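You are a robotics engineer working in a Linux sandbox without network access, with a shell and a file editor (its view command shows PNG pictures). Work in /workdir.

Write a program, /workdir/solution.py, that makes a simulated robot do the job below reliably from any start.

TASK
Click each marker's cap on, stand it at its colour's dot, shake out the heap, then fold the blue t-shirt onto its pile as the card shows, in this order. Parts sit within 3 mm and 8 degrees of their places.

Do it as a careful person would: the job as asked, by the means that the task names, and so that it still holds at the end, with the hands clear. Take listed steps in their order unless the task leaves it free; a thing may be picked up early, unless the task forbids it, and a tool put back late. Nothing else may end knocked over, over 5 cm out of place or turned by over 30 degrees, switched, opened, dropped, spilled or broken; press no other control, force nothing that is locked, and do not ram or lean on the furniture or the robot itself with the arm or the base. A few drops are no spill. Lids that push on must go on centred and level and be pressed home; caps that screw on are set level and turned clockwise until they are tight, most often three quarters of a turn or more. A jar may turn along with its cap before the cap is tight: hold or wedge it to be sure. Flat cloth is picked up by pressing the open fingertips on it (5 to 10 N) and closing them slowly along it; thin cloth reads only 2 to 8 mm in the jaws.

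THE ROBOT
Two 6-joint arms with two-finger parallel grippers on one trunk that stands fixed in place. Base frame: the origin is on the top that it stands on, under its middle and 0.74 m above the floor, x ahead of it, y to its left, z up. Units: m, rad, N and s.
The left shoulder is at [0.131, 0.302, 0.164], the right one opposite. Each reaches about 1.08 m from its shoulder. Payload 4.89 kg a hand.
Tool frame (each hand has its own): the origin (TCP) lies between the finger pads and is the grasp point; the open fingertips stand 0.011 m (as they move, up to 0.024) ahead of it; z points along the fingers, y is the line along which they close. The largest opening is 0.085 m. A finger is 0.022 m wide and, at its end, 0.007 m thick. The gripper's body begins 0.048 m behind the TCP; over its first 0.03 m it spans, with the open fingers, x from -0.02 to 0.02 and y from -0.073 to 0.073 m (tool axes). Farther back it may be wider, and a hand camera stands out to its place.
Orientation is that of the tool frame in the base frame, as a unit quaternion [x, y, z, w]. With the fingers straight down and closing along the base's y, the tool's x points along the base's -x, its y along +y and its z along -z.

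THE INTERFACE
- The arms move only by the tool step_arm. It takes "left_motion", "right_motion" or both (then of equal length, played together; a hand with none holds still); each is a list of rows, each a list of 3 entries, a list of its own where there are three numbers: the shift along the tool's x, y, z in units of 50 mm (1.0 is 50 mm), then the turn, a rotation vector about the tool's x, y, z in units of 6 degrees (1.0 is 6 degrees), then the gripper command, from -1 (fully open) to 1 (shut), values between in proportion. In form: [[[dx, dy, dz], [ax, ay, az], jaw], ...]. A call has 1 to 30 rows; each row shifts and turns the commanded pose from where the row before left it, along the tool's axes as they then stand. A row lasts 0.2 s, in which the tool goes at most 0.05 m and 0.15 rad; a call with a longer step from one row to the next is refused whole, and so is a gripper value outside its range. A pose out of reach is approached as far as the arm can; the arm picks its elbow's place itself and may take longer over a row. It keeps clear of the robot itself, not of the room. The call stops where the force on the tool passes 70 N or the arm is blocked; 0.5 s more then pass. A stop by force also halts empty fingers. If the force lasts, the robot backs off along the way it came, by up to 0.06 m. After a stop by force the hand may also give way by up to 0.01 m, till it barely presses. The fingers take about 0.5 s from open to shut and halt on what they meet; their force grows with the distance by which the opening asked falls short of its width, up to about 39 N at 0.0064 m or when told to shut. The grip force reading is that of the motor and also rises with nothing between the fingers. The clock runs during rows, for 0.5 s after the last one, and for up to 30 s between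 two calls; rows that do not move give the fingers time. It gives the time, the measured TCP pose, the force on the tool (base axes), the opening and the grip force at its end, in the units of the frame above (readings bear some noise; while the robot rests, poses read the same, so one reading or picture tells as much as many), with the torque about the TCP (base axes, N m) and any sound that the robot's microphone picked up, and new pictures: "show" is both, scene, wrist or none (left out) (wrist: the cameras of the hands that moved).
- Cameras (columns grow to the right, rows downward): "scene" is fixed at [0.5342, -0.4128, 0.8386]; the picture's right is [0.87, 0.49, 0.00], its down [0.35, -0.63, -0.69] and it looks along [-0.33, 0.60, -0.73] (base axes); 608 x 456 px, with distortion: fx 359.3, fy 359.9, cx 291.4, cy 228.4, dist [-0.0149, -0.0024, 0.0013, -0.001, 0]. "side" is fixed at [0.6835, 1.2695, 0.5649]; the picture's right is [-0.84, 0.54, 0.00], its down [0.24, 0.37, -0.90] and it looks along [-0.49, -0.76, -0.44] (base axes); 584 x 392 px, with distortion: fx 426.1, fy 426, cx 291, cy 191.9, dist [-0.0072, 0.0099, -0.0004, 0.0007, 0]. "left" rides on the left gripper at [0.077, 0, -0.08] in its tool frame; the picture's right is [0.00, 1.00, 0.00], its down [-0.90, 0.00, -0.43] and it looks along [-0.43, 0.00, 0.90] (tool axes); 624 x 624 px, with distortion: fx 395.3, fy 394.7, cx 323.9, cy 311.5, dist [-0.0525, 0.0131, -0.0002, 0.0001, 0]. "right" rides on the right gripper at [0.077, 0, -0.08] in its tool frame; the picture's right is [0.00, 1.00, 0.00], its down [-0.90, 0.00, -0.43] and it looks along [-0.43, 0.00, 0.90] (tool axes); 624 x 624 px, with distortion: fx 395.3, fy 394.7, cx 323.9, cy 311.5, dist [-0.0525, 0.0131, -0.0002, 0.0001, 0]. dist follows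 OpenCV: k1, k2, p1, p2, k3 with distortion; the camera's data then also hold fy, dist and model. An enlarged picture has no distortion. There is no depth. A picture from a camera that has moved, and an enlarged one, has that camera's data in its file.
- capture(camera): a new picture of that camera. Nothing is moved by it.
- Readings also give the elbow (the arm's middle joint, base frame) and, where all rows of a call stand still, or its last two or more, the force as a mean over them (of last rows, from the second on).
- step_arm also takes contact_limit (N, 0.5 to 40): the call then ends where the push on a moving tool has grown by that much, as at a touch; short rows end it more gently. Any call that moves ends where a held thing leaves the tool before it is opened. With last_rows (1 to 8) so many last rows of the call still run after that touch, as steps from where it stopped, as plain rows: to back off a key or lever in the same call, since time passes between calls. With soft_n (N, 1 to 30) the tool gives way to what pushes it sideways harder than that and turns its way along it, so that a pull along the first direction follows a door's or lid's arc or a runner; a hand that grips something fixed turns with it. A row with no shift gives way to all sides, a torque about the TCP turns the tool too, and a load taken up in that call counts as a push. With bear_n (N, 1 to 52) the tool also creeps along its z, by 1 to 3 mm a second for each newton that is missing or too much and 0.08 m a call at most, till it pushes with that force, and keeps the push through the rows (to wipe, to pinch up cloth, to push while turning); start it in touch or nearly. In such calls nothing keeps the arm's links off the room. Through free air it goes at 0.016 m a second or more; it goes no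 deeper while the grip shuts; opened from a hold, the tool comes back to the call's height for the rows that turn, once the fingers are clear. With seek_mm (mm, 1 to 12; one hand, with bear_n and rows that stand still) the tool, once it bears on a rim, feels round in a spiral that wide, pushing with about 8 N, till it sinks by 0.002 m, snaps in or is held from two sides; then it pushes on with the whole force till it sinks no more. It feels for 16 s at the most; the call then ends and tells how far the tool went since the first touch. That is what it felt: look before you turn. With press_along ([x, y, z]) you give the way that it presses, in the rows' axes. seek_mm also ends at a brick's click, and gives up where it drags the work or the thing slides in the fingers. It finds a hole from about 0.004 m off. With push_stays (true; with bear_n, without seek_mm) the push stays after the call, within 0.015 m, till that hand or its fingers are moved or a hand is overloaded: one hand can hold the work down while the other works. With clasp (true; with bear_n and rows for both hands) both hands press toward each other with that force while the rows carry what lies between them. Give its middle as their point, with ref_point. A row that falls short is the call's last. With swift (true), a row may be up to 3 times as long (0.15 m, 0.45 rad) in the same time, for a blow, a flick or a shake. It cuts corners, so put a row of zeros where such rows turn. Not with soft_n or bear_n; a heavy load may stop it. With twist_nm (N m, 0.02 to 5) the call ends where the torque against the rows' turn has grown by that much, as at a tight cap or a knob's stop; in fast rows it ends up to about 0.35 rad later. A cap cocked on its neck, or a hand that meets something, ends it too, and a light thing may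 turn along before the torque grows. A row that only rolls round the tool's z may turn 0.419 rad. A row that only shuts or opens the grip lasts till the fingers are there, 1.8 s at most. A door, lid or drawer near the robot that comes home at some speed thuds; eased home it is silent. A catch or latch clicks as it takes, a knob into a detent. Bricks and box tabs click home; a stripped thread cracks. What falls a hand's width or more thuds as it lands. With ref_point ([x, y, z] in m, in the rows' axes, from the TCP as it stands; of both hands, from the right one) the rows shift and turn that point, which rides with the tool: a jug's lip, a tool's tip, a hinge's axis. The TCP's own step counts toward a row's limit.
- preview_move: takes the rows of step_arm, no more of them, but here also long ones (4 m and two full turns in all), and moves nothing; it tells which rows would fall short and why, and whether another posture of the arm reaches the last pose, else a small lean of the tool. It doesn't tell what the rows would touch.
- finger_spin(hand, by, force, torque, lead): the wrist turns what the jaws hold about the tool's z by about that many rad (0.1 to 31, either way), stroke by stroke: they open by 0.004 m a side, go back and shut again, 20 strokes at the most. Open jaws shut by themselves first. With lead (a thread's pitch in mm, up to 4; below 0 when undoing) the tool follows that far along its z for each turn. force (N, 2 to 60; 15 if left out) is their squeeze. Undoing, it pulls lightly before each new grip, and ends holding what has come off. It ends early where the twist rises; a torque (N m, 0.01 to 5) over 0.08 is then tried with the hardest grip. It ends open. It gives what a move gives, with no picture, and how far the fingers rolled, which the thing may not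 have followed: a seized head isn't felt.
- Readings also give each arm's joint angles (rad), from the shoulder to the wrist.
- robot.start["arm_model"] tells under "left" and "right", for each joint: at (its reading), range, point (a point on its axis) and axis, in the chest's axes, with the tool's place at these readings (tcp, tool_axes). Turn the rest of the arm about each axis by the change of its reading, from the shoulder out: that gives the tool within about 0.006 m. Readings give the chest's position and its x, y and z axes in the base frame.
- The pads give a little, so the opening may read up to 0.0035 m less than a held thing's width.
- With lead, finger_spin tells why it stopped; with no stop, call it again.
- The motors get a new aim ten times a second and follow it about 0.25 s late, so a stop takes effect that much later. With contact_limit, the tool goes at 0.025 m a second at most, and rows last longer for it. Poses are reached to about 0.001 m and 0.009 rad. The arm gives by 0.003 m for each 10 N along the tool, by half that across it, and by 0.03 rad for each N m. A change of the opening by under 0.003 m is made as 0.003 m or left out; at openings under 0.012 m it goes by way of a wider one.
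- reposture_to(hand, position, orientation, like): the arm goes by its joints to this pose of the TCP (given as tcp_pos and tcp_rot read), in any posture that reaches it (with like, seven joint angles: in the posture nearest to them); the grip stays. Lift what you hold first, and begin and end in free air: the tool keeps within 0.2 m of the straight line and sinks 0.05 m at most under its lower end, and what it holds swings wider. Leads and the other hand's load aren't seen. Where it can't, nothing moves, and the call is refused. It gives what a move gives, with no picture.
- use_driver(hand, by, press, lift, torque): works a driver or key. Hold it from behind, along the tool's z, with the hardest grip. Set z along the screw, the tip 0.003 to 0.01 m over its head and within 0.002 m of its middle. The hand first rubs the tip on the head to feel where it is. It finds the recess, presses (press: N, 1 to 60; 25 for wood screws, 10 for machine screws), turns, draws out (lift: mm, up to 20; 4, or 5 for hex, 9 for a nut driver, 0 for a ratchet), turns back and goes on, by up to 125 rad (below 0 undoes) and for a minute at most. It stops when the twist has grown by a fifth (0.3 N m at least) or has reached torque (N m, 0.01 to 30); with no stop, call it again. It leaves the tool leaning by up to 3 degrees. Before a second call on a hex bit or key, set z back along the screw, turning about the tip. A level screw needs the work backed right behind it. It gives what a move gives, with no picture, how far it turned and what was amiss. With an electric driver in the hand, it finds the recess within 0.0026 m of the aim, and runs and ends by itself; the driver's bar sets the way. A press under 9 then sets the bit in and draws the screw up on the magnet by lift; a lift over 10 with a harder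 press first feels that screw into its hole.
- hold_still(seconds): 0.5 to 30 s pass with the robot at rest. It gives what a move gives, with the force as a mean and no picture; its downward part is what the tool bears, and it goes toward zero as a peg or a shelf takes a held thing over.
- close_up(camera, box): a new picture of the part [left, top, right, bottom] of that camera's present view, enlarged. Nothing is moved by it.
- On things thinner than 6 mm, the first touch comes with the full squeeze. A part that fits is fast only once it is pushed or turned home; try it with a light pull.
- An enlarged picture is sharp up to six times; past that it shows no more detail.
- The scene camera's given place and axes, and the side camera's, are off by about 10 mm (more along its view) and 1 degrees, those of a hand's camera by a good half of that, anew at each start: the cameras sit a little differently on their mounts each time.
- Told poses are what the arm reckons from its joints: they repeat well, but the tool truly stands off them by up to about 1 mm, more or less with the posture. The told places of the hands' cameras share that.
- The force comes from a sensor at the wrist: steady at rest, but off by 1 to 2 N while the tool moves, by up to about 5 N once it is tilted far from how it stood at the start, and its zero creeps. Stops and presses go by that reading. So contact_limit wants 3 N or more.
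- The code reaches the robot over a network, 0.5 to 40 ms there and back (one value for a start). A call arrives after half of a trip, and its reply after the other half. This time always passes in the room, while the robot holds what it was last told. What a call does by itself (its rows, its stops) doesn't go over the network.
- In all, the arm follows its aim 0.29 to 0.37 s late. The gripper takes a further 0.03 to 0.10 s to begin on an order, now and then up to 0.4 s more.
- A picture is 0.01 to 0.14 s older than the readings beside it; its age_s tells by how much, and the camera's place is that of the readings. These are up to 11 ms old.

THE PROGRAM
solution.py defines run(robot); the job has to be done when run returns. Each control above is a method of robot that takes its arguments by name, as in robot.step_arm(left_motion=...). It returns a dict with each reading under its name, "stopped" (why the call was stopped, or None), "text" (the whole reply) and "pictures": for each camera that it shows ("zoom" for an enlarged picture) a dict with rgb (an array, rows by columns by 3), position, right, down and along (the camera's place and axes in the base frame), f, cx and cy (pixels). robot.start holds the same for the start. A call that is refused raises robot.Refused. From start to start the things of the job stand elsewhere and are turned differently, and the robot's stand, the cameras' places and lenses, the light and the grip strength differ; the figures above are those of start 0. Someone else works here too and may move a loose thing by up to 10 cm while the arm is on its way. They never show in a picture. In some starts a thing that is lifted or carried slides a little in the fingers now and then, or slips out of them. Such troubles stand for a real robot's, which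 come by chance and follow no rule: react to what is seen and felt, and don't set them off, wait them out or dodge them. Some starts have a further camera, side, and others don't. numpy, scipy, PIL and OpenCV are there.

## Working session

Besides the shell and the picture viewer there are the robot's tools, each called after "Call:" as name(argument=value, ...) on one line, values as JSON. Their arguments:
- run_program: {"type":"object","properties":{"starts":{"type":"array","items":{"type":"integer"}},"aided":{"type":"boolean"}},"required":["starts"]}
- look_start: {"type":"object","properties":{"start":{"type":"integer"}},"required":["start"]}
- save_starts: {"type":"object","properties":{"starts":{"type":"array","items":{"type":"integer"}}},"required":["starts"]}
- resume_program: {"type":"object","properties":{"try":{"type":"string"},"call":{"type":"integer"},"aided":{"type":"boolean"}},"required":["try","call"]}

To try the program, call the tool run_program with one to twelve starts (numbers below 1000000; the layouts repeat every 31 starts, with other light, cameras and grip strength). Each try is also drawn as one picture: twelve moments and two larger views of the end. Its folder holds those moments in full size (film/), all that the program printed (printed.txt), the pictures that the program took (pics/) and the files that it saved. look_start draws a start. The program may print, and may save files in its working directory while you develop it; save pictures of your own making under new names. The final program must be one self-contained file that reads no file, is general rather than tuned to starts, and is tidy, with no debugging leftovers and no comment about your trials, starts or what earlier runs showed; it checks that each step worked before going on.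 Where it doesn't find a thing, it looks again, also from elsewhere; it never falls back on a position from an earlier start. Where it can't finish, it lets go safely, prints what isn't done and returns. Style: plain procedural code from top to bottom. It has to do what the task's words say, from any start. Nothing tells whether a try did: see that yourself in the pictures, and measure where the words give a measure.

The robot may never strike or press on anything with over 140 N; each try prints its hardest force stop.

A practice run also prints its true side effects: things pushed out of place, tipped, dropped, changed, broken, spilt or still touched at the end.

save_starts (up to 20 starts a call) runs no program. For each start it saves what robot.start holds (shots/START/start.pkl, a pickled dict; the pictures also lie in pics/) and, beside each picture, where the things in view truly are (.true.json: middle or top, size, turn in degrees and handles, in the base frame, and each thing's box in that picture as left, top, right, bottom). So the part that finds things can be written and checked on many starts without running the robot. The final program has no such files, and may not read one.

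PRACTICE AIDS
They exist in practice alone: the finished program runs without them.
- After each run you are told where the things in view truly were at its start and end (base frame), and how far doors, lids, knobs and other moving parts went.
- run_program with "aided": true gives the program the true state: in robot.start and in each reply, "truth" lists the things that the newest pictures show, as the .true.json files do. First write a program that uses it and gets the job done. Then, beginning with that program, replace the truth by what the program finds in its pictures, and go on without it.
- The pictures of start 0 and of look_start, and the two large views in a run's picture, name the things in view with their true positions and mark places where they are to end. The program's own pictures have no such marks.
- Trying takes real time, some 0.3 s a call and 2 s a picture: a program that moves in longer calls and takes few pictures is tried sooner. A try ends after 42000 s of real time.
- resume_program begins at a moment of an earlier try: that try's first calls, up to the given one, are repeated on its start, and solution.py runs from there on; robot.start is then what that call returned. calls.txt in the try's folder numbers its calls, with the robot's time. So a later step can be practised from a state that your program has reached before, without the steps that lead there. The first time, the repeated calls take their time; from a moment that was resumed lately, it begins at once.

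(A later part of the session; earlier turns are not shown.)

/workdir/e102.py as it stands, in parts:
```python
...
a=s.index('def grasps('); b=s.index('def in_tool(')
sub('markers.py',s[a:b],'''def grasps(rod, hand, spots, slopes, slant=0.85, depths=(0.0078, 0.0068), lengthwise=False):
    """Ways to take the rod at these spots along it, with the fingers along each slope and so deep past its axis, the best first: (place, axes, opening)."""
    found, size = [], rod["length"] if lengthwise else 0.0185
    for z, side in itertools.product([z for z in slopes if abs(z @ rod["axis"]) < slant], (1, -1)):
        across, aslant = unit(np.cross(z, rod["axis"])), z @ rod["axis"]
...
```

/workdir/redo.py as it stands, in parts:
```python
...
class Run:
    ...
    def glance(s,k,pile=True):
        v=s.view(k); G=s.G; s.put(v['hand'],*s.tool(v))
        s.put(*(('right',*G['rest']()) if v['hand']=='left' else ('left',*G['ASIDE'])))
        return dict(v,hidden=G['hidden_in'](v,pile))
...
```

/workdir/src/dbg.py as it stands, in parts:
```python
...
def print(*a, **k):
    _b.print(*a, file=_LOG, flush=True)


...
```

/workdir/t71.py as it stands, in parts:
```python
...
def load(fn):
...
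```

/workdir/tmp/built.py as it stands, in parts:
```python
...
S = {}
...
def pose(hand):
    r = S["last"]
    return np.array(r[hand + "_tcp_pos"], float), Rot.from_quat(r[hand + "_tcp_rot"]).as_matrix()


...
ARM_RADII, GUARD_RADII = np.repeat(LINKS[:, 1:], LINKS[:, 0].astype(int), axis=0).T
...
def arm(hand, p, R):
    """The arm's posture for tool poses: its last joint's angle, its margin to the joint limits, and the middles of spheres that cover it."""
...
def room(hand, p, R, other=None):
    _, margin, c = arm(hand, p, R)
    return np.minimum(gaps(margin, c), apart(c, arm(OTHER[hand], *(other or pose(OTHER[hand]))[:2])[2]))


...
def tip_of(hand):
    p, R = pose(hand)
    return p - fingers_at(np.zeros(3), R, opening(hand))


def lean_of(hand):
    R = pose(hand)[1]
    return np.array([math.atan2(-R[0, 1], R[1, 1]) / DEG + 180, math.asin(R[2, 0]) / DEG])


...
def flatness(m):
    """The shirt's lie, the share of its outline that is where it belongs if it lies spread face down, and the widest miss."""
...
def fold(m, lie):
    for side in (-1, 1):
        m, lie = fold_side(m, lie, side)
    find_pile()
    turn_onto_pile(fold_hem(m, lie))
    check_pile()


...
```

View /workdir/tmp/a.png

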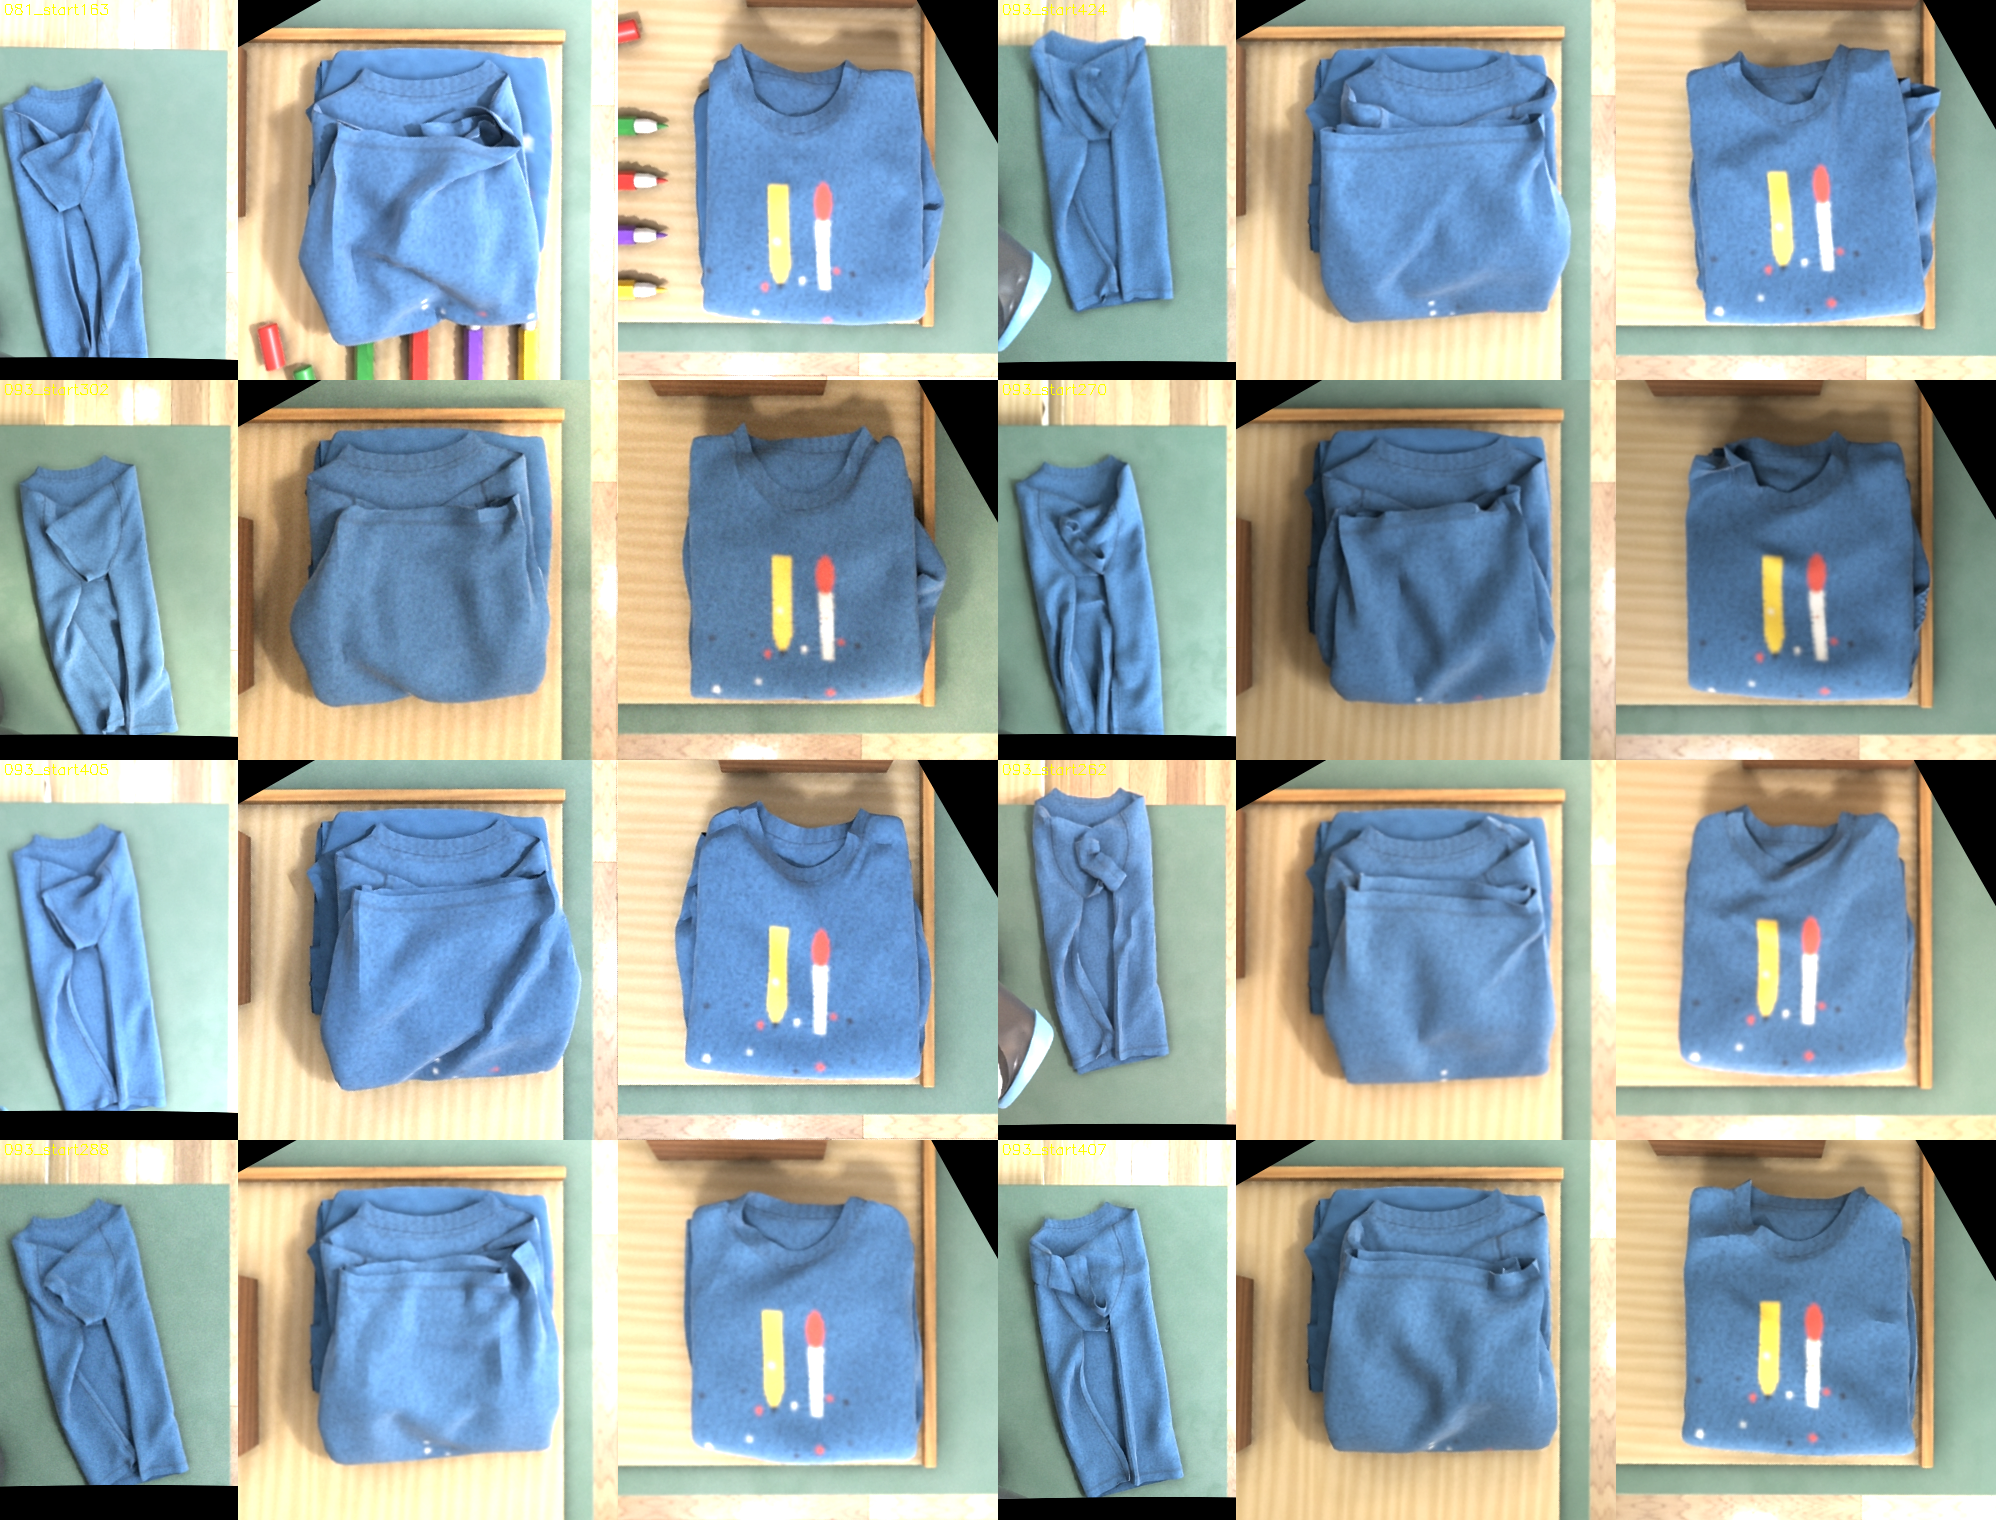

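```bash
cd /workdir; for n in 438 444 443 436 439; do echo == $n; cat runs/094_start$n/printed.txt | cut -c1-300; done; (N=1 timeout 200 python redo.py 094_start438 > tmp/r438.txt 2>&1 & N=1 timeout 200 python redo.py 094_start444 > tmp/r444.txt 2>&1; wait); cat tmp/r438.txt tmp/r444.txt | cut -c1-260
```

```text
== 438
Setback: the marker block has been moved.
Setback: the arms have no room for a move with the shirt.
Setback: the shirt doesn't lie smoothly on the pile.
== 444
Setback: the fingers met something on their way down.
Setback: the arms have no room for a move with the shirt.
Setback: the shirt doesn't lie square on the pile.
Setback: the shirt doesn't lie smoothly on the pile.
Setback: the shirt isn't folded.
Not done: the blue t-shirt isn't folded onto its pile.
== 443
Setback: a move was stopped: stopped in row 3 (right hand): the arm was blocked (forearm on something outside); the commanded pose is now the measured one.
== 436
Setback: the yellow cap doesn't click on.
Setback: there is no room to look.
== 439
Setback: a move was stopped: stopped in row 4 (right hand): the held thing left the tool; the commanded pose is now the measured one.
shift [-0.     0.101  0.   ] best [0.348 0.4   1.85 ]
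== 367 [ 0.184  0.313 92.271] share 0.00 widest 0.239 shoulder y 0.756
!! call 1 (15 rows) close {('left', 'other'): (0.001, 10)} {'left': [0.4, 0.7, 0.09]}
!! call 2 (6 rows) close {('right', 'other'): (0.003, 3)} {'right': [0.34, 0.37, 0.09]}
!! call 14 (10 rows) close {('right', 'gaps'): (0.004, 5)} {'left': [-0.02, 0.68, 0.1], 'right': [0.17, 0.35, 0.1]}
   spread [  0.216   0.312 101.275] [1] ok
== 385 [ 0.273  0.321 91.288] share 0.64 widest 0.055 shoulder y 0.762
   smooth [ 0.273  0.321 91.288] [] STUCK the arms have no room for a move with the shirt ['smooth', 'slide', 'plan', 'plan'] ('right', array([0.17 , 0.354, 0.05 ]))
== 392 [ 0.273  0.321 91.278] share 0.65 widest 0.055 shoulder y 0.763
   smooth [ 0.273  0.321 91.278] [] STUCK the arms have no room for a move with the shirt ['smooth', 'slide', 'plan', 'plan'] ('right', array([0.17 , 0.354, 0.05 ]))
== 410 [  0.327   0.377 103.249] share 0.00 widest 0.039 shoulder y 0.839
!! call 26 (8 rows) close {('right', 'gaps'): (0.004, 5)} {'left': [-0.02, 0.66, 0.1], 'right': [0.17, 0.35, 0.1]}
   spread [  0.332   0.375 104.535] [1] ok
== 426 [  0.323   0.374 100.877] share 0.95 widest 0.014 shoulder y 0.833
   fold [  0.323   0.374 100.877] [] ok
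== 445 [  0.321   0.363 101.843] share 0.64 widest 0.175 shoulder y 0.823
!! call 53 (10 rows) close {('right', 'gaps'): (0.004, 5)} {'left': [-0.02, 0.67, 0.1], 'right': [0.17, 0.35, 0.1]}
   spread [  0.322   0.361 102.412] [1] ok
== 457 [  0.234   0.35  100.232] share 0.35 widest 0.255 shoulder y 0.808
Traceback (most recent call last):
  File "/workdir/redo.py", line 55, in <module>
    m=r.map(k); lie,share,widest=G['flatness'](m); print('==',k,lie*[1,1,57.3],f'share {share:.2f} widest {widest:.3f} shoulder y',G['on_shirt'](lie,*G['HALF_SHIRT'][5])[1].round(3))
                                 ~~~~~~~~~~~~~^^^
  File "/workdir/tmp/built.py", line 1794, in flatness
    lie, misses = match(m, edge, out, ABOUT_AHEAD)
                  ~~~~~^^^^^^^^^^^^^^^^^^^^^^^^^^^
  File "/workdir/tmp/built.py", line 1313, in match
    low, high = ((m["points"].min(0) - 0.05 - CORNER) / CELL).astype(int).clip(0), ((m["points"].max(0) + 0.05 - CORNER) / CELL).astype(int)
                  ~^^^^^^^^^^
TypeError: 'NoneType' object is not subscriptable
shift [-0.   0.1  0. ] best [0.348 0.4   1.85 ]
== 350 [  0.241   0.323 100.046] share 0.00 widest 0.214 shoulder y 0.781
!! call 14 (10 rows) close {('right', 'gaps'): (0.003, 5)} {'left': [-0.03, 0.68, 0.1], 'right': [0.17, 0.35, 0.1]}
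   spread [  0.252   0.32  102.121] [1] ok
== 369 [ 0.309  0.34  96.53 ] share 0.69 widest 0.091 shoulder y 0.792
   spread [ 0.316  0.338 97.429] [1] STUCK the arms have no room for a move with the shirt ['spread', 'pinch', 'plan', 'plan'] ('right', array([0.162, 0.361, 0.077]))
== 376 [ 0.304  0.34  96.019] share 0.69 widest 0.090 shoulder y 0.792
   spread [ 0.317  0.338 97.594] [1] STUCK the arms have no room for a move with the shirt ['spread', 'pinch', 'plan', 'plan'] ('right', array([0.162, 0.361, 0.077]))
== 395 [ 0.323  0.368 98.15 ] share 0.84 widest 0.031 shoulder y 0.823
   smooth [ 0.323  0.368 98.15 ] [] ok
== 407 [ 0.327  0.371 98.676] share 0.93 widest 0.021 shoulder y 0.827
   fold [ 0.327  0.371 98.676] [] ok
== 426 [ 0.325  0.365 98.617] share 0.53 widest 0.162 shoulder y 0.82
!! call 47 (10 rows) close {('right', 'gaps'): (0.003, 5)} {'left': [-0.02, 0.67, 0.1], 'right': [0.17, 0.35, 0.1]}
   spread [ 0.311  0.369 96.561] [1] ok
== 439 [  0.253   0.348 101.92 ] share 0.38 widest 0.242 shoulder y 0.808
Traceback (most recent call last):
  File "/workdir/redo.py", line 55, in <module>
    m=r.map(k); lie,share,widest=G['flatness'](m); print('==',k,lie*[1,1,57.3],f'share {share:.2f} widest {widest:.3f} shoulder y',G['on_shirt'](lie,*G['HALF_SHIRT'][5])[1].round(3))
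                                 ~~~~~~~~~~~~~^^^
  File "/workdir/tmp/built.py", line 1794, in flatness
    lie, misses = match(m, edge, out, ABOUT_AHEAD)
                  ~~~~~^^^^^^^^^^^^^^^^^^^^^^^^^^^
  File "/workdir/tmp/built.py", line 1313, in match
    low, high = ((m["points"].min(0) - 0.05 - CORNER) / CELL).astype(int).clip(0), ((m["points"].max(0) + 0.05 - CORNER) / CELL).astype(int)
                  ~^^^^^^^^^^
TypeError: 'NoneType' object is not subscriptable
```

```bash
cd /workdir; python - <<'E'
import glob,json,os
import numpy as np
o=[]
for f in sorted(glob.glob('/workdir/runs/094_start443/pics/*.json')):
    k=int(os.path.basename(f)[:3])
    if k>28:
        d=json.load(open(f)); o.append(f"{os.path.basename(f)[:5]}({','.join(f'{x*100:.0f}' for x in d['position'])})")
print(*o)
E
N=1 timeout 200 python redo.py 094_start443 | cut -c1-220; cat t104.py | head -30
```

```text
029_r(16,-2,35) 031_r(41,7,30) 034_r(24,-11,28) 039_r(28,2,19) 045_r(28,2,19) 049_l(28,2,19) 079_r(17,6,19) 084_r(17,6,19) 088_l(34,2,19) 119_r(18,-10,17) 134_r(16,-9,20) 139_r(16,-9,20) 143_l(39,2,19) 185_r(3,20,14) 199_r(26,-6,16) 205_r(26,-6,16) 208_l(45,2,19) 242_r(17,12,35) 244_r(29,12,22) 246_r(39,11,16) 254_r(32,18,28) 260_r(30,18,29) 263_r(28,11,16) 271_r(32,10,28) 277_r(30,14,29) 280_r(45,12,16) 288_r(32,6,28) 294_r(30,10,29) 297_r(34,9,17) 305_r(33,1,27) 311_r(30,5,29) 313_r(37,15,45) 315_l(1,105,34) 327_r(39,-0,46) 330_r(39,42,34) 346_l(31,61,62) 349_r(32,41,47) 366_l(31,61,62) 369_r(32,41,47) 387_l(31,61,62) 390_r(32,41,47) 409_l(31,61,62) 412_r(32,41,47) 426_l(31,61,62) 429_r(32,41,47) 443_l(31,61,62) 446_r(32,41,47) 456_l(31,61,62) 459_r(32,41,47) 461_l(31,61,62) 464_r(32,41,47) 473_l(31,61,62) 477_r(32,41,47) 487_r(39,-0,47) 490_r(39,42,34) 504_l(31,61,62) 507_r(32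,41,47) 523_l(31,61,62) 526_r(32,41,47) 540_l(31,61,62) 543_r(32,41,47) 545_l(31,61,62) 548_r(32,41,47) 560_l(31,61,62) 563_r(32,41,47) 576_l(31,61,62) 579_r(32,41,47) 596_l(31,61,62) 599_r(32,41,47) 608_l(31,61,62) 611_r(32,41,47) 613_r(37,15,45) 623_l(40,21,37) 624_r(22,20,33) 640_r(37,15,45) 642_r(37,10,38) 644_r(35,18,39) 646_r(44,18,38) 649_r(17,12,35) 651_r(28,12,22) 659_r(16,21,35) 661_r(28,21,23) 663_r(29,15,29) 665_r(29,19,29) 667_r(29,23,29) 669_r(29,27,29)
shift [0.  0.1 0. ] best [0.349 0.4   1.85 ]
== 346 [ 0.162  0.31  90.795] share 0.00 widest 0.228 shoulder y 0.75
!! call 14 (8 rows) close {('right', 'gaps'): (0.004, 5)} {'left': [-0.02, 0.66, 0.1], 'right': [0.17, 0.35, 0.1]}
   spread [ 0.177  0.303 91.686] [1] ok
== 366 [ 0.294  0.357 96.11 ] share 0.65 widest 0.039 shoulder y 0.809
!! call 21 (7 rows) close {('right', 'gaps'): (0.002, 6)} {'left': [0.12, 0.77, 0.04], 'right': [0.19, 0.35, 0.04]}
   smooth [ 0.294  0.357 96.11 ] [] ok
== 387 [ 0.253  0.337 88.838] share 0.74 widest 0.037 shoulder y 0.772
!! call 37 (6 rows) close {('right', 'gaps'): (-0.002, 5)} {'left': [0.13, 0.77, 0.04], 'right': [0.18, 0.33, 0.04]}
   smooth [ 0.253  0.337 88.838] [] ok
== 409 [ 0.247  0.329 87.072] share 0.71 widest 0.025 shoulder y 0.759
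   smooth [ 0.247  0.329 87.072] [] STUCK the arms have no room for a move with the shirt ['smooth', 'slide', 'plan', 'plan'] ('right', array([0.169, 0.353, 0.05 ]))
== 426 [ 0.326  0.366 99.37 ] share 0.00 widest 0.019 shoulder y 0.823
!! call 58 (8 rows) close {('right', 'gaps'): (0.004, 5)} {'left': [-0.02, 0.66, 0.1], 'right': [0.17, 0.35, 0.1]}
   spread [  0.346   0.358 102.179] [1] ok
== 443 [  0.328   0.377 104.415] share 0.74 widest 0.032 shoulder y 0.839
   smooth [  0.328   0.377 104.415] [] ok
== 456 [  0.329   0.381 104.798] share 0.81 widest 0.032 shoulder y 0.843
   smooth [  0.329   0.381 104.798] [] ok
== 461 [  0.329   0.381 104.856] share 0.81 widest 0.033 shoulder y 0.844
   smooth [  0.329   0.381 104.856] [] ok
== 473 [  0.329   0.381 104.781] share 0.81 widest 0.032 shoulder y 0.843
   smooth [  0.329   0.381 104.781] [] ok
== 504 [ 0.179  0.32  98.136] share 0.49 widest 0.259 shoulder y 0.776
!! call 79 (10 rows) close {('right', 'gaps'): (0.004, 5)} {'left': [-0.02, 0.68, 0.1], 'right': [0.17, 0.35, 0.1]}
   spread [ 0.146  0.324 93.939] [1] ok
== 523 [ 0.315  0.368 97.593] share 0.00 widest 0.019 shoulder y 0.822
!! call 91 (8 rows) close {('right', 'gaps'): (0.004, 5)} {'left': [-0.02, 0.66, 0.1], 'right': [0.17, 0.35, 0.1]}
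   spread [ 0.313  0.37  97.264] [1] ok
== 540 [  0.334   0.387 105.654] share 0.84 widest 0.030 shoulder y 0.849
   smooth [  0.334   0.387 105.654] [] ok
== 545 [  0.334   0.386 105.525] share 0.83 widest 0.029 shoulder y 0.849
   smooth [  0.334   0.386 105.525] [] ok
== 560 [ 0.312  0.35  97.317] share 0.00 widest 0.017 shoulder y 0.803
!! call 103 (8 rows) close {('right', 'gaps'): (0.004, 5)} {'left': [-0.02, 0.66, 0.1], 'right': [0.17, 0.35, 0.1]}
   spread [ 0.312  0.354 97.2  ] [1] ok
== 576 [  0.324   0.377 103.824] share 0.92 widest 0.017 shoulder y 0.838
   fold [  0.324   0.377 103.824] [] ok
== 596 [  0.333   0.374 105.382] share 0.62 widest 0.173 shoulder y 0.836
!! call 130 (10 rows) close {('right', 'gaps'): (0.004, 5)} {'left': [-0.02, 0.67, 0.1], 'right': [0.17, 0.35, 0.1]}
   spread [  0.328   0.379 104.66 ] [1] ok
== 608 [  0.247   0.349 105.173] share 0.34 widest 0.252 shoulder y 0.812
"""flat / one / strip, upper part, in the flat's frame"""
from redo import *
import pickle
np.set_printoptions(precision=3,suppress=True,linewidth=200)
G=build(); globals().update({k:v for k,v in G.items() if k[0]!='_'}); begin(Fake(0,G))
ims=[]
def crop(m,lie):
    grid=on_shirt(lie,*np.mgrid[0.52:0.2:-0.0015,-0.125:0.125:0.0015]); q=((grid[...,:2]-CORNER)/CELL).astype(np.float32)
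    im=cv2.remap(m['rgb'],q[...,1],q[...,0],cv2.INTER_CUBIC)[:,:,::-1].copy(); im=cv2.convertScaleAbs(im,alpha=190/np.median(im[60:,50:-50,0]))
    for w in (-0.1,0,0.1): cv2.line(im,(int((w+0.125)/0.0015),0),(int((w+0.125)/0.0015),45),(0,255,255),1)
    return im
for f in sorted(sum([glob.glob('tmp/maps_'+a+'*') for a in sys.argv[1:]],[])):
    sh,L=pickle.load(open(f,'rb')); place_room(DOTS+sh)
    for i in range(len(L)-2):
        A=[len(x[1]['points'])*CELL**2 for x in L[i:i+3]]
        if L[i][3]>0.84 and 0.12<A[1]<0.15 and A[2]<0.105:
            lie=L[i][2]; u,w=outline([1,-1])[0].T
            l1,_=refine(L[i+1][1],lie,np.c_[u,np.clip(w,0.002-crease(u),1)]); l2,_=refine(L[i+2][1],l1,np.c_[u,np.clip(w,0.002-crease(u),crease(u)-0.002)])
            m=L[i+2][1]; neck,miss=find_collar(m,l2); off=in_shirt(l2,on_shirt(neck,NECK,0))[1]
            e=lambda m,l,u,s: in_shirt(l,edge_at(m,on_shirt(l,u,s*0.1),s*ways(l)[1],0))[1]
            print(f[9:-4].replace('_start',' '),L[i][0],sh[:2].round(2),f'ang {lie[2]/DEG:.0f} x {lie[0]:.3f} share {L[i][3]:.2f} | inner edge',np.array([e(L[i+1][1],l1,u,-1) for u in (0.03,0.15,0.28,0.36,0.43)]),f'| collar {off:.3f} miss {miss:.4f}',np.array([e(m,l2,0.43,s)-off for s in (-1,1)]))
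            im=np.hstack([crop(L[i+1][1],l1),crop(m,l2)]); cv2.putText(im,f[9:-4].replace('_start',' ')+f' {L[i][0]}',(3,205),0,0.5,(0,255,255),1); ims.append(im)
n=5; ims+=[np.zeros_like(ims[0])]*(-len(ims)%n)
cv2.imwrite('tmp/a.png',np.vstack([np.hstack(ims[i:i+n]) for i in range(0,len(ims),n)]))
```

View /workdir/runs/094_start443/film.png

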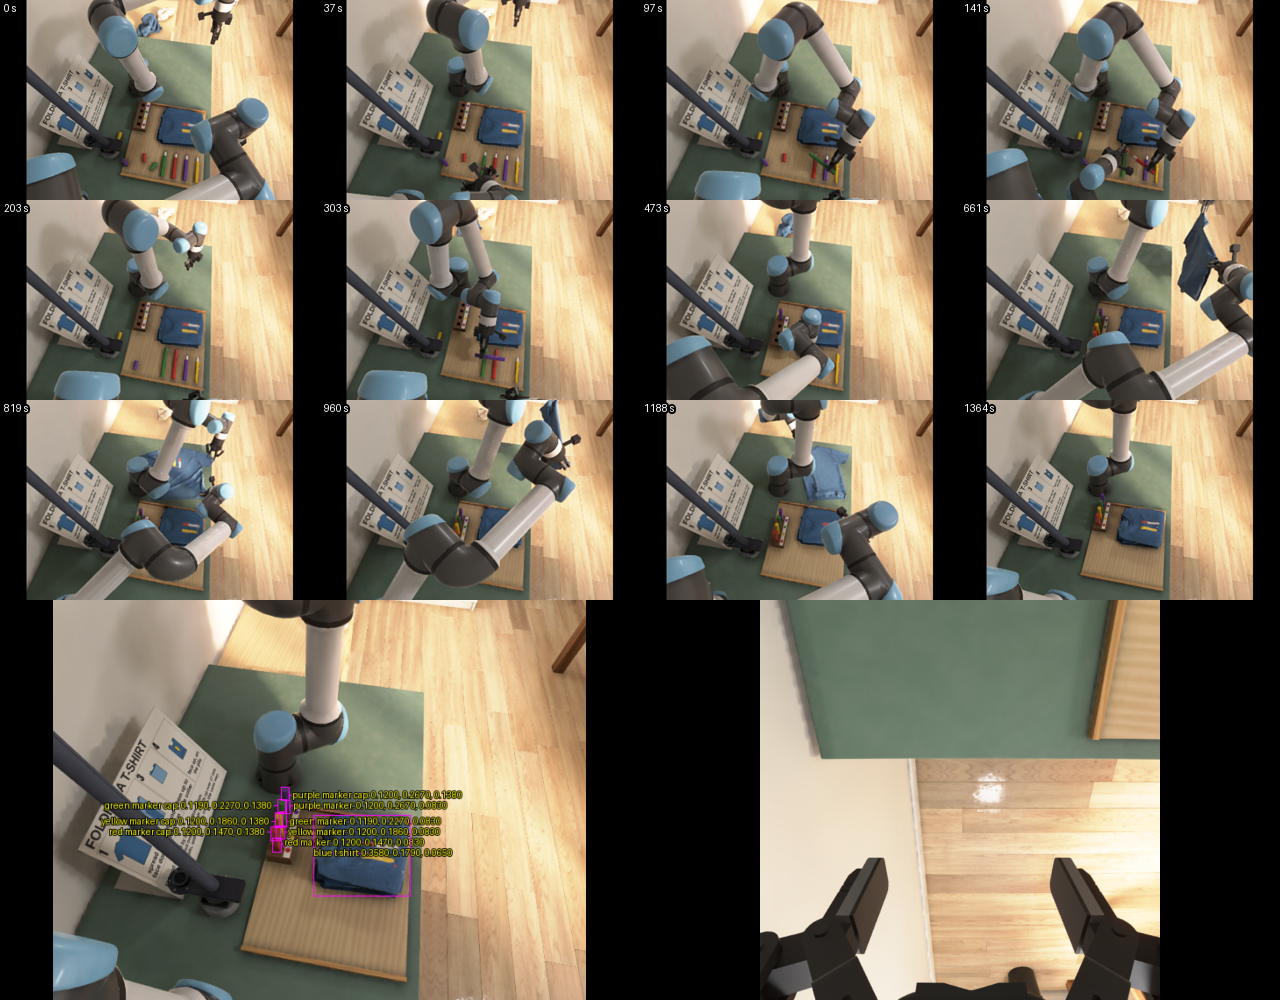

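```bash
cd /workdir; awk '$1>=395 && $1<=440' runs/094_start443/calls.txt | tr '\n' ';'; cat runs/094_start443/pics/464_right.json | head -c 600; cat > t124.py <<'E'
from redo import *
import pickle
np.set_printoptions(precision=3,suppress=True,linewidth=220)
r=Run('094_start443'); G=r.G; S=G['S']; globals().update({k:v for k,v in G.items() if not k.startswith('__')})
print(S['shift'],S['block moved'])
L=pickle.load(open('tmp/maps_094_start443.pkl','rb'))[1]
def stop(*a): raise Done
G['inspect']=stop; r.fake.thick=0.003
st=r.fake.step_arm
def step(**k):
    o=st(**k); S['last']=o; c=arm('right',*pose('right'))[2]
    print(r.fake.n,[(h[0],len(k[h])) for h in k if 'motion' in h],tip_of('right'),lean_of('right').round(),'low',(c[:,2]-ARM_RADII)[13:29].min().round(3),'forearm end',c[22],'knuckle',c[23],c[26],'room',room('right',*pose('right')).round(3),'L',tip_of('left'),lean_of('left').round()); return o
r.fake.step_arm=step
for k in (461,576):
    r.glance(k+3); m=[x for x in L if x[0]==k][0][1]; lie=flatness(m)[0]; print(k,lie)
    try: fold(m,lie)
    except Done: pass
E
python t124.py
```

```text
395 850.4 s step_arm;396 850.4 s capture;397 856.3 s step_arm;398 857.7 s step_arm;399 859.0 s step_arm;400 860.2 s step_arm;401 861.5 s step_arm;402 862.8 s step_arm;403 863.8 s step_arm;404 868.7 s step_arm;405 868.7 s capture;406 872.7 s step_arm;407 875.1 s step_arm;408 875.1 s capture;409 878.4 s step_arm;410 878.4 s capture;411 881.4 s step_arm;412 883.7 s step_arm;413 883.7 s capture;414 888.0 s step_arm;415 890.0 s step_arm;416 891.7 s step_arm;417 893.0 s step_arm;418 894.8 s step_arm;419 897.1 s step_arm;420 899.9 s step_arm;421 903.5 s step_arm;422 903.5 s capture;423 907.4 s step_arm;424 909.6 s step_arm;425 909.6 s capture;426 913.0 s step_arm;427 915.2 s step_arm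;428 916.7 s step_arm;429 917.9 s step_arm;430 919.2 s step_arm;431 921.6 s step_arm;432 926.5 s step_arm;433 929.5 s step_arm;434 933.2 s step_arm;435 933.2 s capture;436 937.8 s step_arm;437 940.4 s step_arm;438 940.4 s capture;439 947.4 s step_arm;440 950.4 s step_arm;{"position": [0.3223, 0.4104, 0.4709], "right": [0.9852, 0.1714, -0.0052], "down": [0.1706, -0.9759, 0.1355], "along": [0.0182, -0.1344, -0.9907], "f": 395.3, "cx": 323.9, "cy": 311.5, "fy": 394.7, "dist": [-0.0525, 0.0131, -0.0002, 0.0001, 0], "model": "radial", "age_s": 0.035}[0.  0.1 0. ] [-0.   -0.09 -0.  ]
461 [0.329 0.381 1.83 ]
1 [('l', 15)] [0.331 0.355 0.358] [100.  18.] low 0.441 forearm end [0.403 0.138 0.579] knuckle [0.407 0.136 0.579] [0.301 0.202 0.579] room 0.041 L [0.023 0.664 0.07 ] [360.  45.]
2 [('r', 7)] [0.172 0.359 0.07 ] [125.  45.] low 0.179 forearm end [0.341 0.066 0.227] knuckle [0.345 0.063 0.227] [0.237 0.126 0.227] room 0.013 L [0.023 0.664 0.07 ] [360.  45.]
3 [('l', 6), ('r', 6)] [0.174 0.353 0.011] [105.  30.] low 0.158 forearm end [0.287 0.097 0.206] knuckle [0.292 0.095 0.206] [0.177 0.146 0.206] room 0.011 L [0.017 0.664 0.011] [360.  30.]
4 [('l', 3), ('r', 3)] [0.174 0.353 0.011] [105.  30.] low 0.158 forearm end [0.287 0.097 0.206] knuckle [0.292 0.095 0.206] [0.177 0.146 0.206] room 0.011 L [0.017 0.664 0.011] [360.  30.]
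5 [('l', 3), ('r', 3)] [0.174 0.353 0.011] [105.  30.] low 0.158 forearm end [0.287 0.097 0.206] knuckle [0.292 0.095 0.206] [0.177 0.146 0.206] room 0.011 L [0.017 0.664 0.011] [360.  30.]
6 [('l', 3), ('r', 3)] [0.174 0.353 0.011] [105.  30.] low 0.158 forearm end [0.287 0.097 0.206] knuckle [0.292 0.095 0.206] [0.177 0.146 0.206] room 0.011 L [0.017 0.664 0.011] [360.  30.]
7 [('l', 5), ('r', 5)] [0.174 0.353 0.011] [105.  30.] low 0.158 forearm end [0.287 0.097 0.206] knuckle [0.292 0.095 0.206] [0.177 0.146 0.206] room 0.011 L [0.017 0.664 0.011] [360.  30.]
8 [('l', 12), ('r', 12)] [0.305 0.393 0.014] [105.  45.] low 0.108 forearm end [0.408 0.075 0.156] knuckle [0.412 0.072 0.156] [0.31  0.144 0.156] room 0.015 L [0.181 0.719 0.064] [309.  45.]
9 [('r', 3)] [0.305 0.393 0.014] [125.  45.] low 0.133 forearm end [0.452 0.09  0.181] knuckle [0.455 0.087 0.181] [0.357 0.163 0.181] room 0.021 L [0.181 0.719 0.064] [309.  45.]
10 [('r', 7)] [0.334 0.4   0.084] [125.  58.] low 0.152 forearm end [0.492 0.064 0.2  ] knuckle [0.496 0.06  0.2  ] [0.404 0.144 0.2  ] room 0.016 L [0.181 0.719 0.064] [309.  45.]
11 [('r', 9)] [0.424 0.036 0.269] [130.  10.] low 0.472 forearm end [ 0.438 -0.156  0.52 ] knuckle [ 0.441 -0.16   0.52 ] [ 0.37  -0.057  0.52 ] room 0.07 L [0.181 0.719 0.064] [309.  45.]
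12 [('l', 5)] [0.424 0.036 0.269] [130.  10.] low 0.472 forearm end [ 0.438 -0.156  0.52 ] knuckle [ 0.441 -0.16   0.52 ] [ 0.37  -0.057  0.52 ] room 0.07 L [0.242 0.735 0.014] [290.  45.]
13 [('l', 7)] [0.424 0.036 0.269] [130.  10.] low 0.472 forearm end [ 0.438 -0.156  0.52 ] knuckle [ 0.441 -0.16   0.52 ] [ 0.37  -0.057  0.52 ] room 0.07 L [0.27  0.725 0.084] [290.  45.]
576 [0.324 0.377 1.812]
14 [('r', 8)] [0.424 0.036 0.269] [130.  10.] low 0.472 forearm end [ 0.438 -0.156  0.52 ] knuckle [ 0.441 -0.16   0.52 ] [ 0.37  -0.057  0.52 ] room 0.07 L [-0.1   0.9   0.29] [250.  -0.]
15 [('l', 17)] [0.424 0.036 0.269] [130.  10.] low 0.472 forearm end [ 0.438 -0.156  0.52 ] knuckle [ 0.441 -0.16   0.52 ] [ 0.37  -0.057  0.52 ] room 0.07 L [0.003 0.642 0.07 ] [359.  30.]
16 [('r', 10)] [0.176 0.365 0.07 ] [124.  45.] low 0.177 forearm end [0.342 0.071 0.225] knuckle [0.346 0.068 0.225] [0.238 0.131 0.225] room 0.013 L [0.003 0.642 0.07 ] [359.  30.]
17 [('l', 4), ('r', 4)] [0.179 0.36  0.011] [124.  30.] low 0.171 forearm end [0.321 0.113 0.219] knuckle [0.326 0.111 0.219] [0.214 0.167 0.219] room 0.012 L [-0.003  0.642  0.011] [359.  30.]
18 [('l', 3), ('r', 3)] [0.179 0.36  0.011] [124.  30.] low 0.171 forearm end [0.321 0.113 0.219] knuckle [0.326 0.111 0.219] [0.214 0.167 0.219] room 0.012 L [-0.003  0.642  0.011] [359.  30.]
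19 [('l', 3), ('r', 3)] [0.179 0.36  0.011] [124.  30.] low 0.171 forearm end [0.321 0.113 0.219] knuckle [0.326 0.111 0.219] [0.214 0.167 0.219] room 0.012 L [-0.003  0.642  0.011] [359.  30.]
20 [('l', 3), ('r', 3)] [0.179 0.36  0.011] [124.  30.] low 0.171 forearm end [0.321 0.113 0.219] knuckle [0.326 0.111 0.219] [0.214 0.167 0.219] room 0.012 L [-0.003  0.642  0.011] [359.  30.]
21 [('l', 5), ('r', 5)] [0.179 0.36  0.011] [124.  30.] low 0.171 forearm end [0.321 0.113 0.219] knuckle [0.326 0.111 0.219] [0.214 0.167 0.219] room 0.012 L [-0.003  0.642  0.011] [359.  30.]
22 [('l', 13), ('r', 13)] [0.287 0.392 0.014] [124.  45.] low 0.13 forearm end [0.435 0.088 0.178] knuckle [0.439 0.085 0.178] [0.339 0.16  0.178] room 0.02 L [0.196 0.703 0.075] [328.  45.]
23 [('r', 1)] [0.287 0.392 0.014] [124.  45.] low 0.13 forearm end [0.435 0.088 0.178] knuckle [0.439 0.085 0.178] [0.339 0.16  0.178] room 0.02 L [0.196 0.703 0.075] [328.  45.]
24 [('r', 7)] [0.317 0.399 0.084] [124.  58.] low 0.148 forearm end [0.476 0.061 0.196] knuckle [0.479 0.058 0.196] [0.385 0.14  0.196] room 0.015 L [0.196 0.703 0.075] [328.  45.]
25 [('r', 9)] [0.424 0.036 0.269] [130.  10.] low 0.472 forearm end [ 0.438 -0.156  0.52 ] knuckle [ 0.441 -0.16   0.52 ] [ 0.37  -0.057  0.52 ] room 0.07 L [0.196 0.703 0.075] [328.  45.]
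26 [('l', 9)] [0.424 0.036 0.269] [130.  10.] low 0.472 forearm end [ 0.438 -0.156  0.52 ] knuckle [ 0.441 -0.16   0.52 ] [ 0.37  -0.057  0.52 ] room 0.07 L [0.271 0.721 0.014] [289.  45.]
27 [('l', 7)] [0.424 0.036 0.269] [130.  10.] low 0.472 forearm end [ 0.438 -0.156  0.52 ] knuckle [ 0.441 -0.16   0.52 ] [ 0.37  -0.057  0.52 ] room 0.07 L [0.298 0.71  0.084] [289.  45.]
```

```bash
cd /workdir; awk '$1>=438 && $1<=452' runs/094_start443/calls.txt | tr '\n' ';'; echo; grep -l "blocked" runs/0[789]*/printed.txt | tr '\n' ' '; grep -h "blocked" runs/0[789]*/printed.txt | cut -c1-150; python - <<'E'
import re
L=[l.split() for l in open('/workdir/runs/094_start443/calls.txt') if l[0].isdigit()]
t=0;o=[]
for l in L:
    d=float(l[1])-t;t=float(l[1])
    if int(l[0])>295: o.append(f'|{l[0]}|' if l[3]=='capture' else f'{d:.1f}')
print(*o)
E
python - <<'E'
import cv2,numpy as np
ims=[cv2.resize(cv2.imread(f'/workdir/runs/094_start443/pics/{k}_right.png'),(400,400)) for k in (349,369,390,412,429,446,459,464,477,507,526,543,563,579,599)]
cv2.imwrite('/workdir/tmp/a.png',np.vstack([np.hstack(ims[i:i+5]) for i in (0,5,10)]))
E
```

```text
438 940.4 s capture;439 947.4 s step_arm;440 950.4 s step_arm;441 951.8 s step_arm;442 953.1 s step_arm;443 955.5 s step_arm;444 959.6 s step_arm;445 962.5 s step_arm;446 964.4 s step_arm;447 970.1 s step_arm;448 972.9 s step_arm;449 979.6 s step_arm;450 980.7 s step_arm;451 980.7 s capture;452 983.6 s step_arm;
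runs/084_start270/printed.txt runs/094_start443/printed.txt Setback: a move was stopped: stopped in row 2 (left hand): the arm was blocked (forearm on something outside); the commanded pose is now the measured 
Setback: a move was stopped: stopped in row 18 (left hand): the arm was blocked (forearm on something outside); the commanded pose is now the measured
Setback: a move was stopped: stopped in row 3 (right hand): the arm was blocked (forearm on something outside); the commanded pose is now the measured
5.3 1.9 6.7 2.3 3.1 |301| 3.0 2.4 |304| 4.3 3.4 2.6 1.5 1.2 1.3 1.3 2.6 3.3 4.3 2.2 6.7 1.1 2.6 4.3 |320| 3.1 2.4 |323| 5.3 2.0 1.5 1.2 1.3 1.3 1.8 1.3 6.9 2.9 1.4 1.3 1.2 1.9 1.1 5.0 |340| 2.9 2.6 |343| 5.5 2.7 1.6 1.3 1.2 1.3 1.8 1.5 7.0 2.9 1.4 1.3 1.3 1.2 1.5 1.0 5.3 |361| 3.1 2.3 |364| 6.4 2.3 1.3 1.2 1.3 2.4 3.2 1.1 2.3 6.7 2.3 3.8 |377| 2.9 2.2 |380| 5.1 1.5 1.2 1.3 1.2 2.3 3.1 2.3 2.4 6.7 2.2 3.9 |393| 3.8 2.4 |396| 5.9 1.4 1.3 1.2 1.3 1.3 1.0 4.9 |405| 4.0 2.4 |408| 3.3 |410| 3.0 2.3 |413| 4.3 2.0 1.7 1.3 1.8 2.3 2.8 3.6 |422| 3.9 2.2 |425| 3.4 2.2 1.5 1.2 1.3 2.4 4.9 3.0 3.7 |435| 4.6 2.6 |438| 7.0 3.0 1.4 1.3 2.4 4.1 2.9 1.9 5.7 2.8 6.7 1.1 |451| 2.9 2.2 |454| 4.6 4.6 1.7 1.2 1.3 1.2 2.5 3.8 2.9 2.4 6.7 1.0 2.7 4.0 |469| 3.8 2.2 |472| 5.1 1.5 1.2 1.3 1.2 2.3 3.8 1.4 2.3 6.7 3.1 4.8 |485| 3.8 2.3 |488| 3.3 |490| 3.8 2.3 |493| 5.7 2.3 1.3 1.3 2.6 3.1 2.1 2.4 6.6 2.3 3.9 |505| 3.0 2.5 |508| 5.7 2.4 1.2 1.3 2.2 2.9 1.9 2.4 7.6 2.3 4.8 |520| 2.9 2.3 |523| 2.8 4.1 2.8 1.7 1.2 1.3 1.3 2.6 3.3 0.9 2.0 2.5 3.0 2.1 2.6 |539| 3.8 2.3 |542| 5.1 2.4 1.2 1.3 2.7 4.2 2.3 2.7 |551| 2.9 2.3 |554| 2.2 |556| 7.4 2.5 1.7 1.2 1.3 1.2 7.1 6.0 |565| |566| 9.6 2.5 2.0 5.5 2.1 6.2 1.7 2.5 4.8 3.5 2.7 7.5 4.3 5.0 |581| 1.4 |583| 1.7 |585| 1.9 |587| 3.1 2.0 |590| 2.1 |592| 4.4 3.1 1.1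 4.4 1.1 1.0 3.7 |600| 2.1 |602| 1.5 |604| 1.1 |606| 0.9 |608| 1.0 |610| 1.8 1.7 3.4
```

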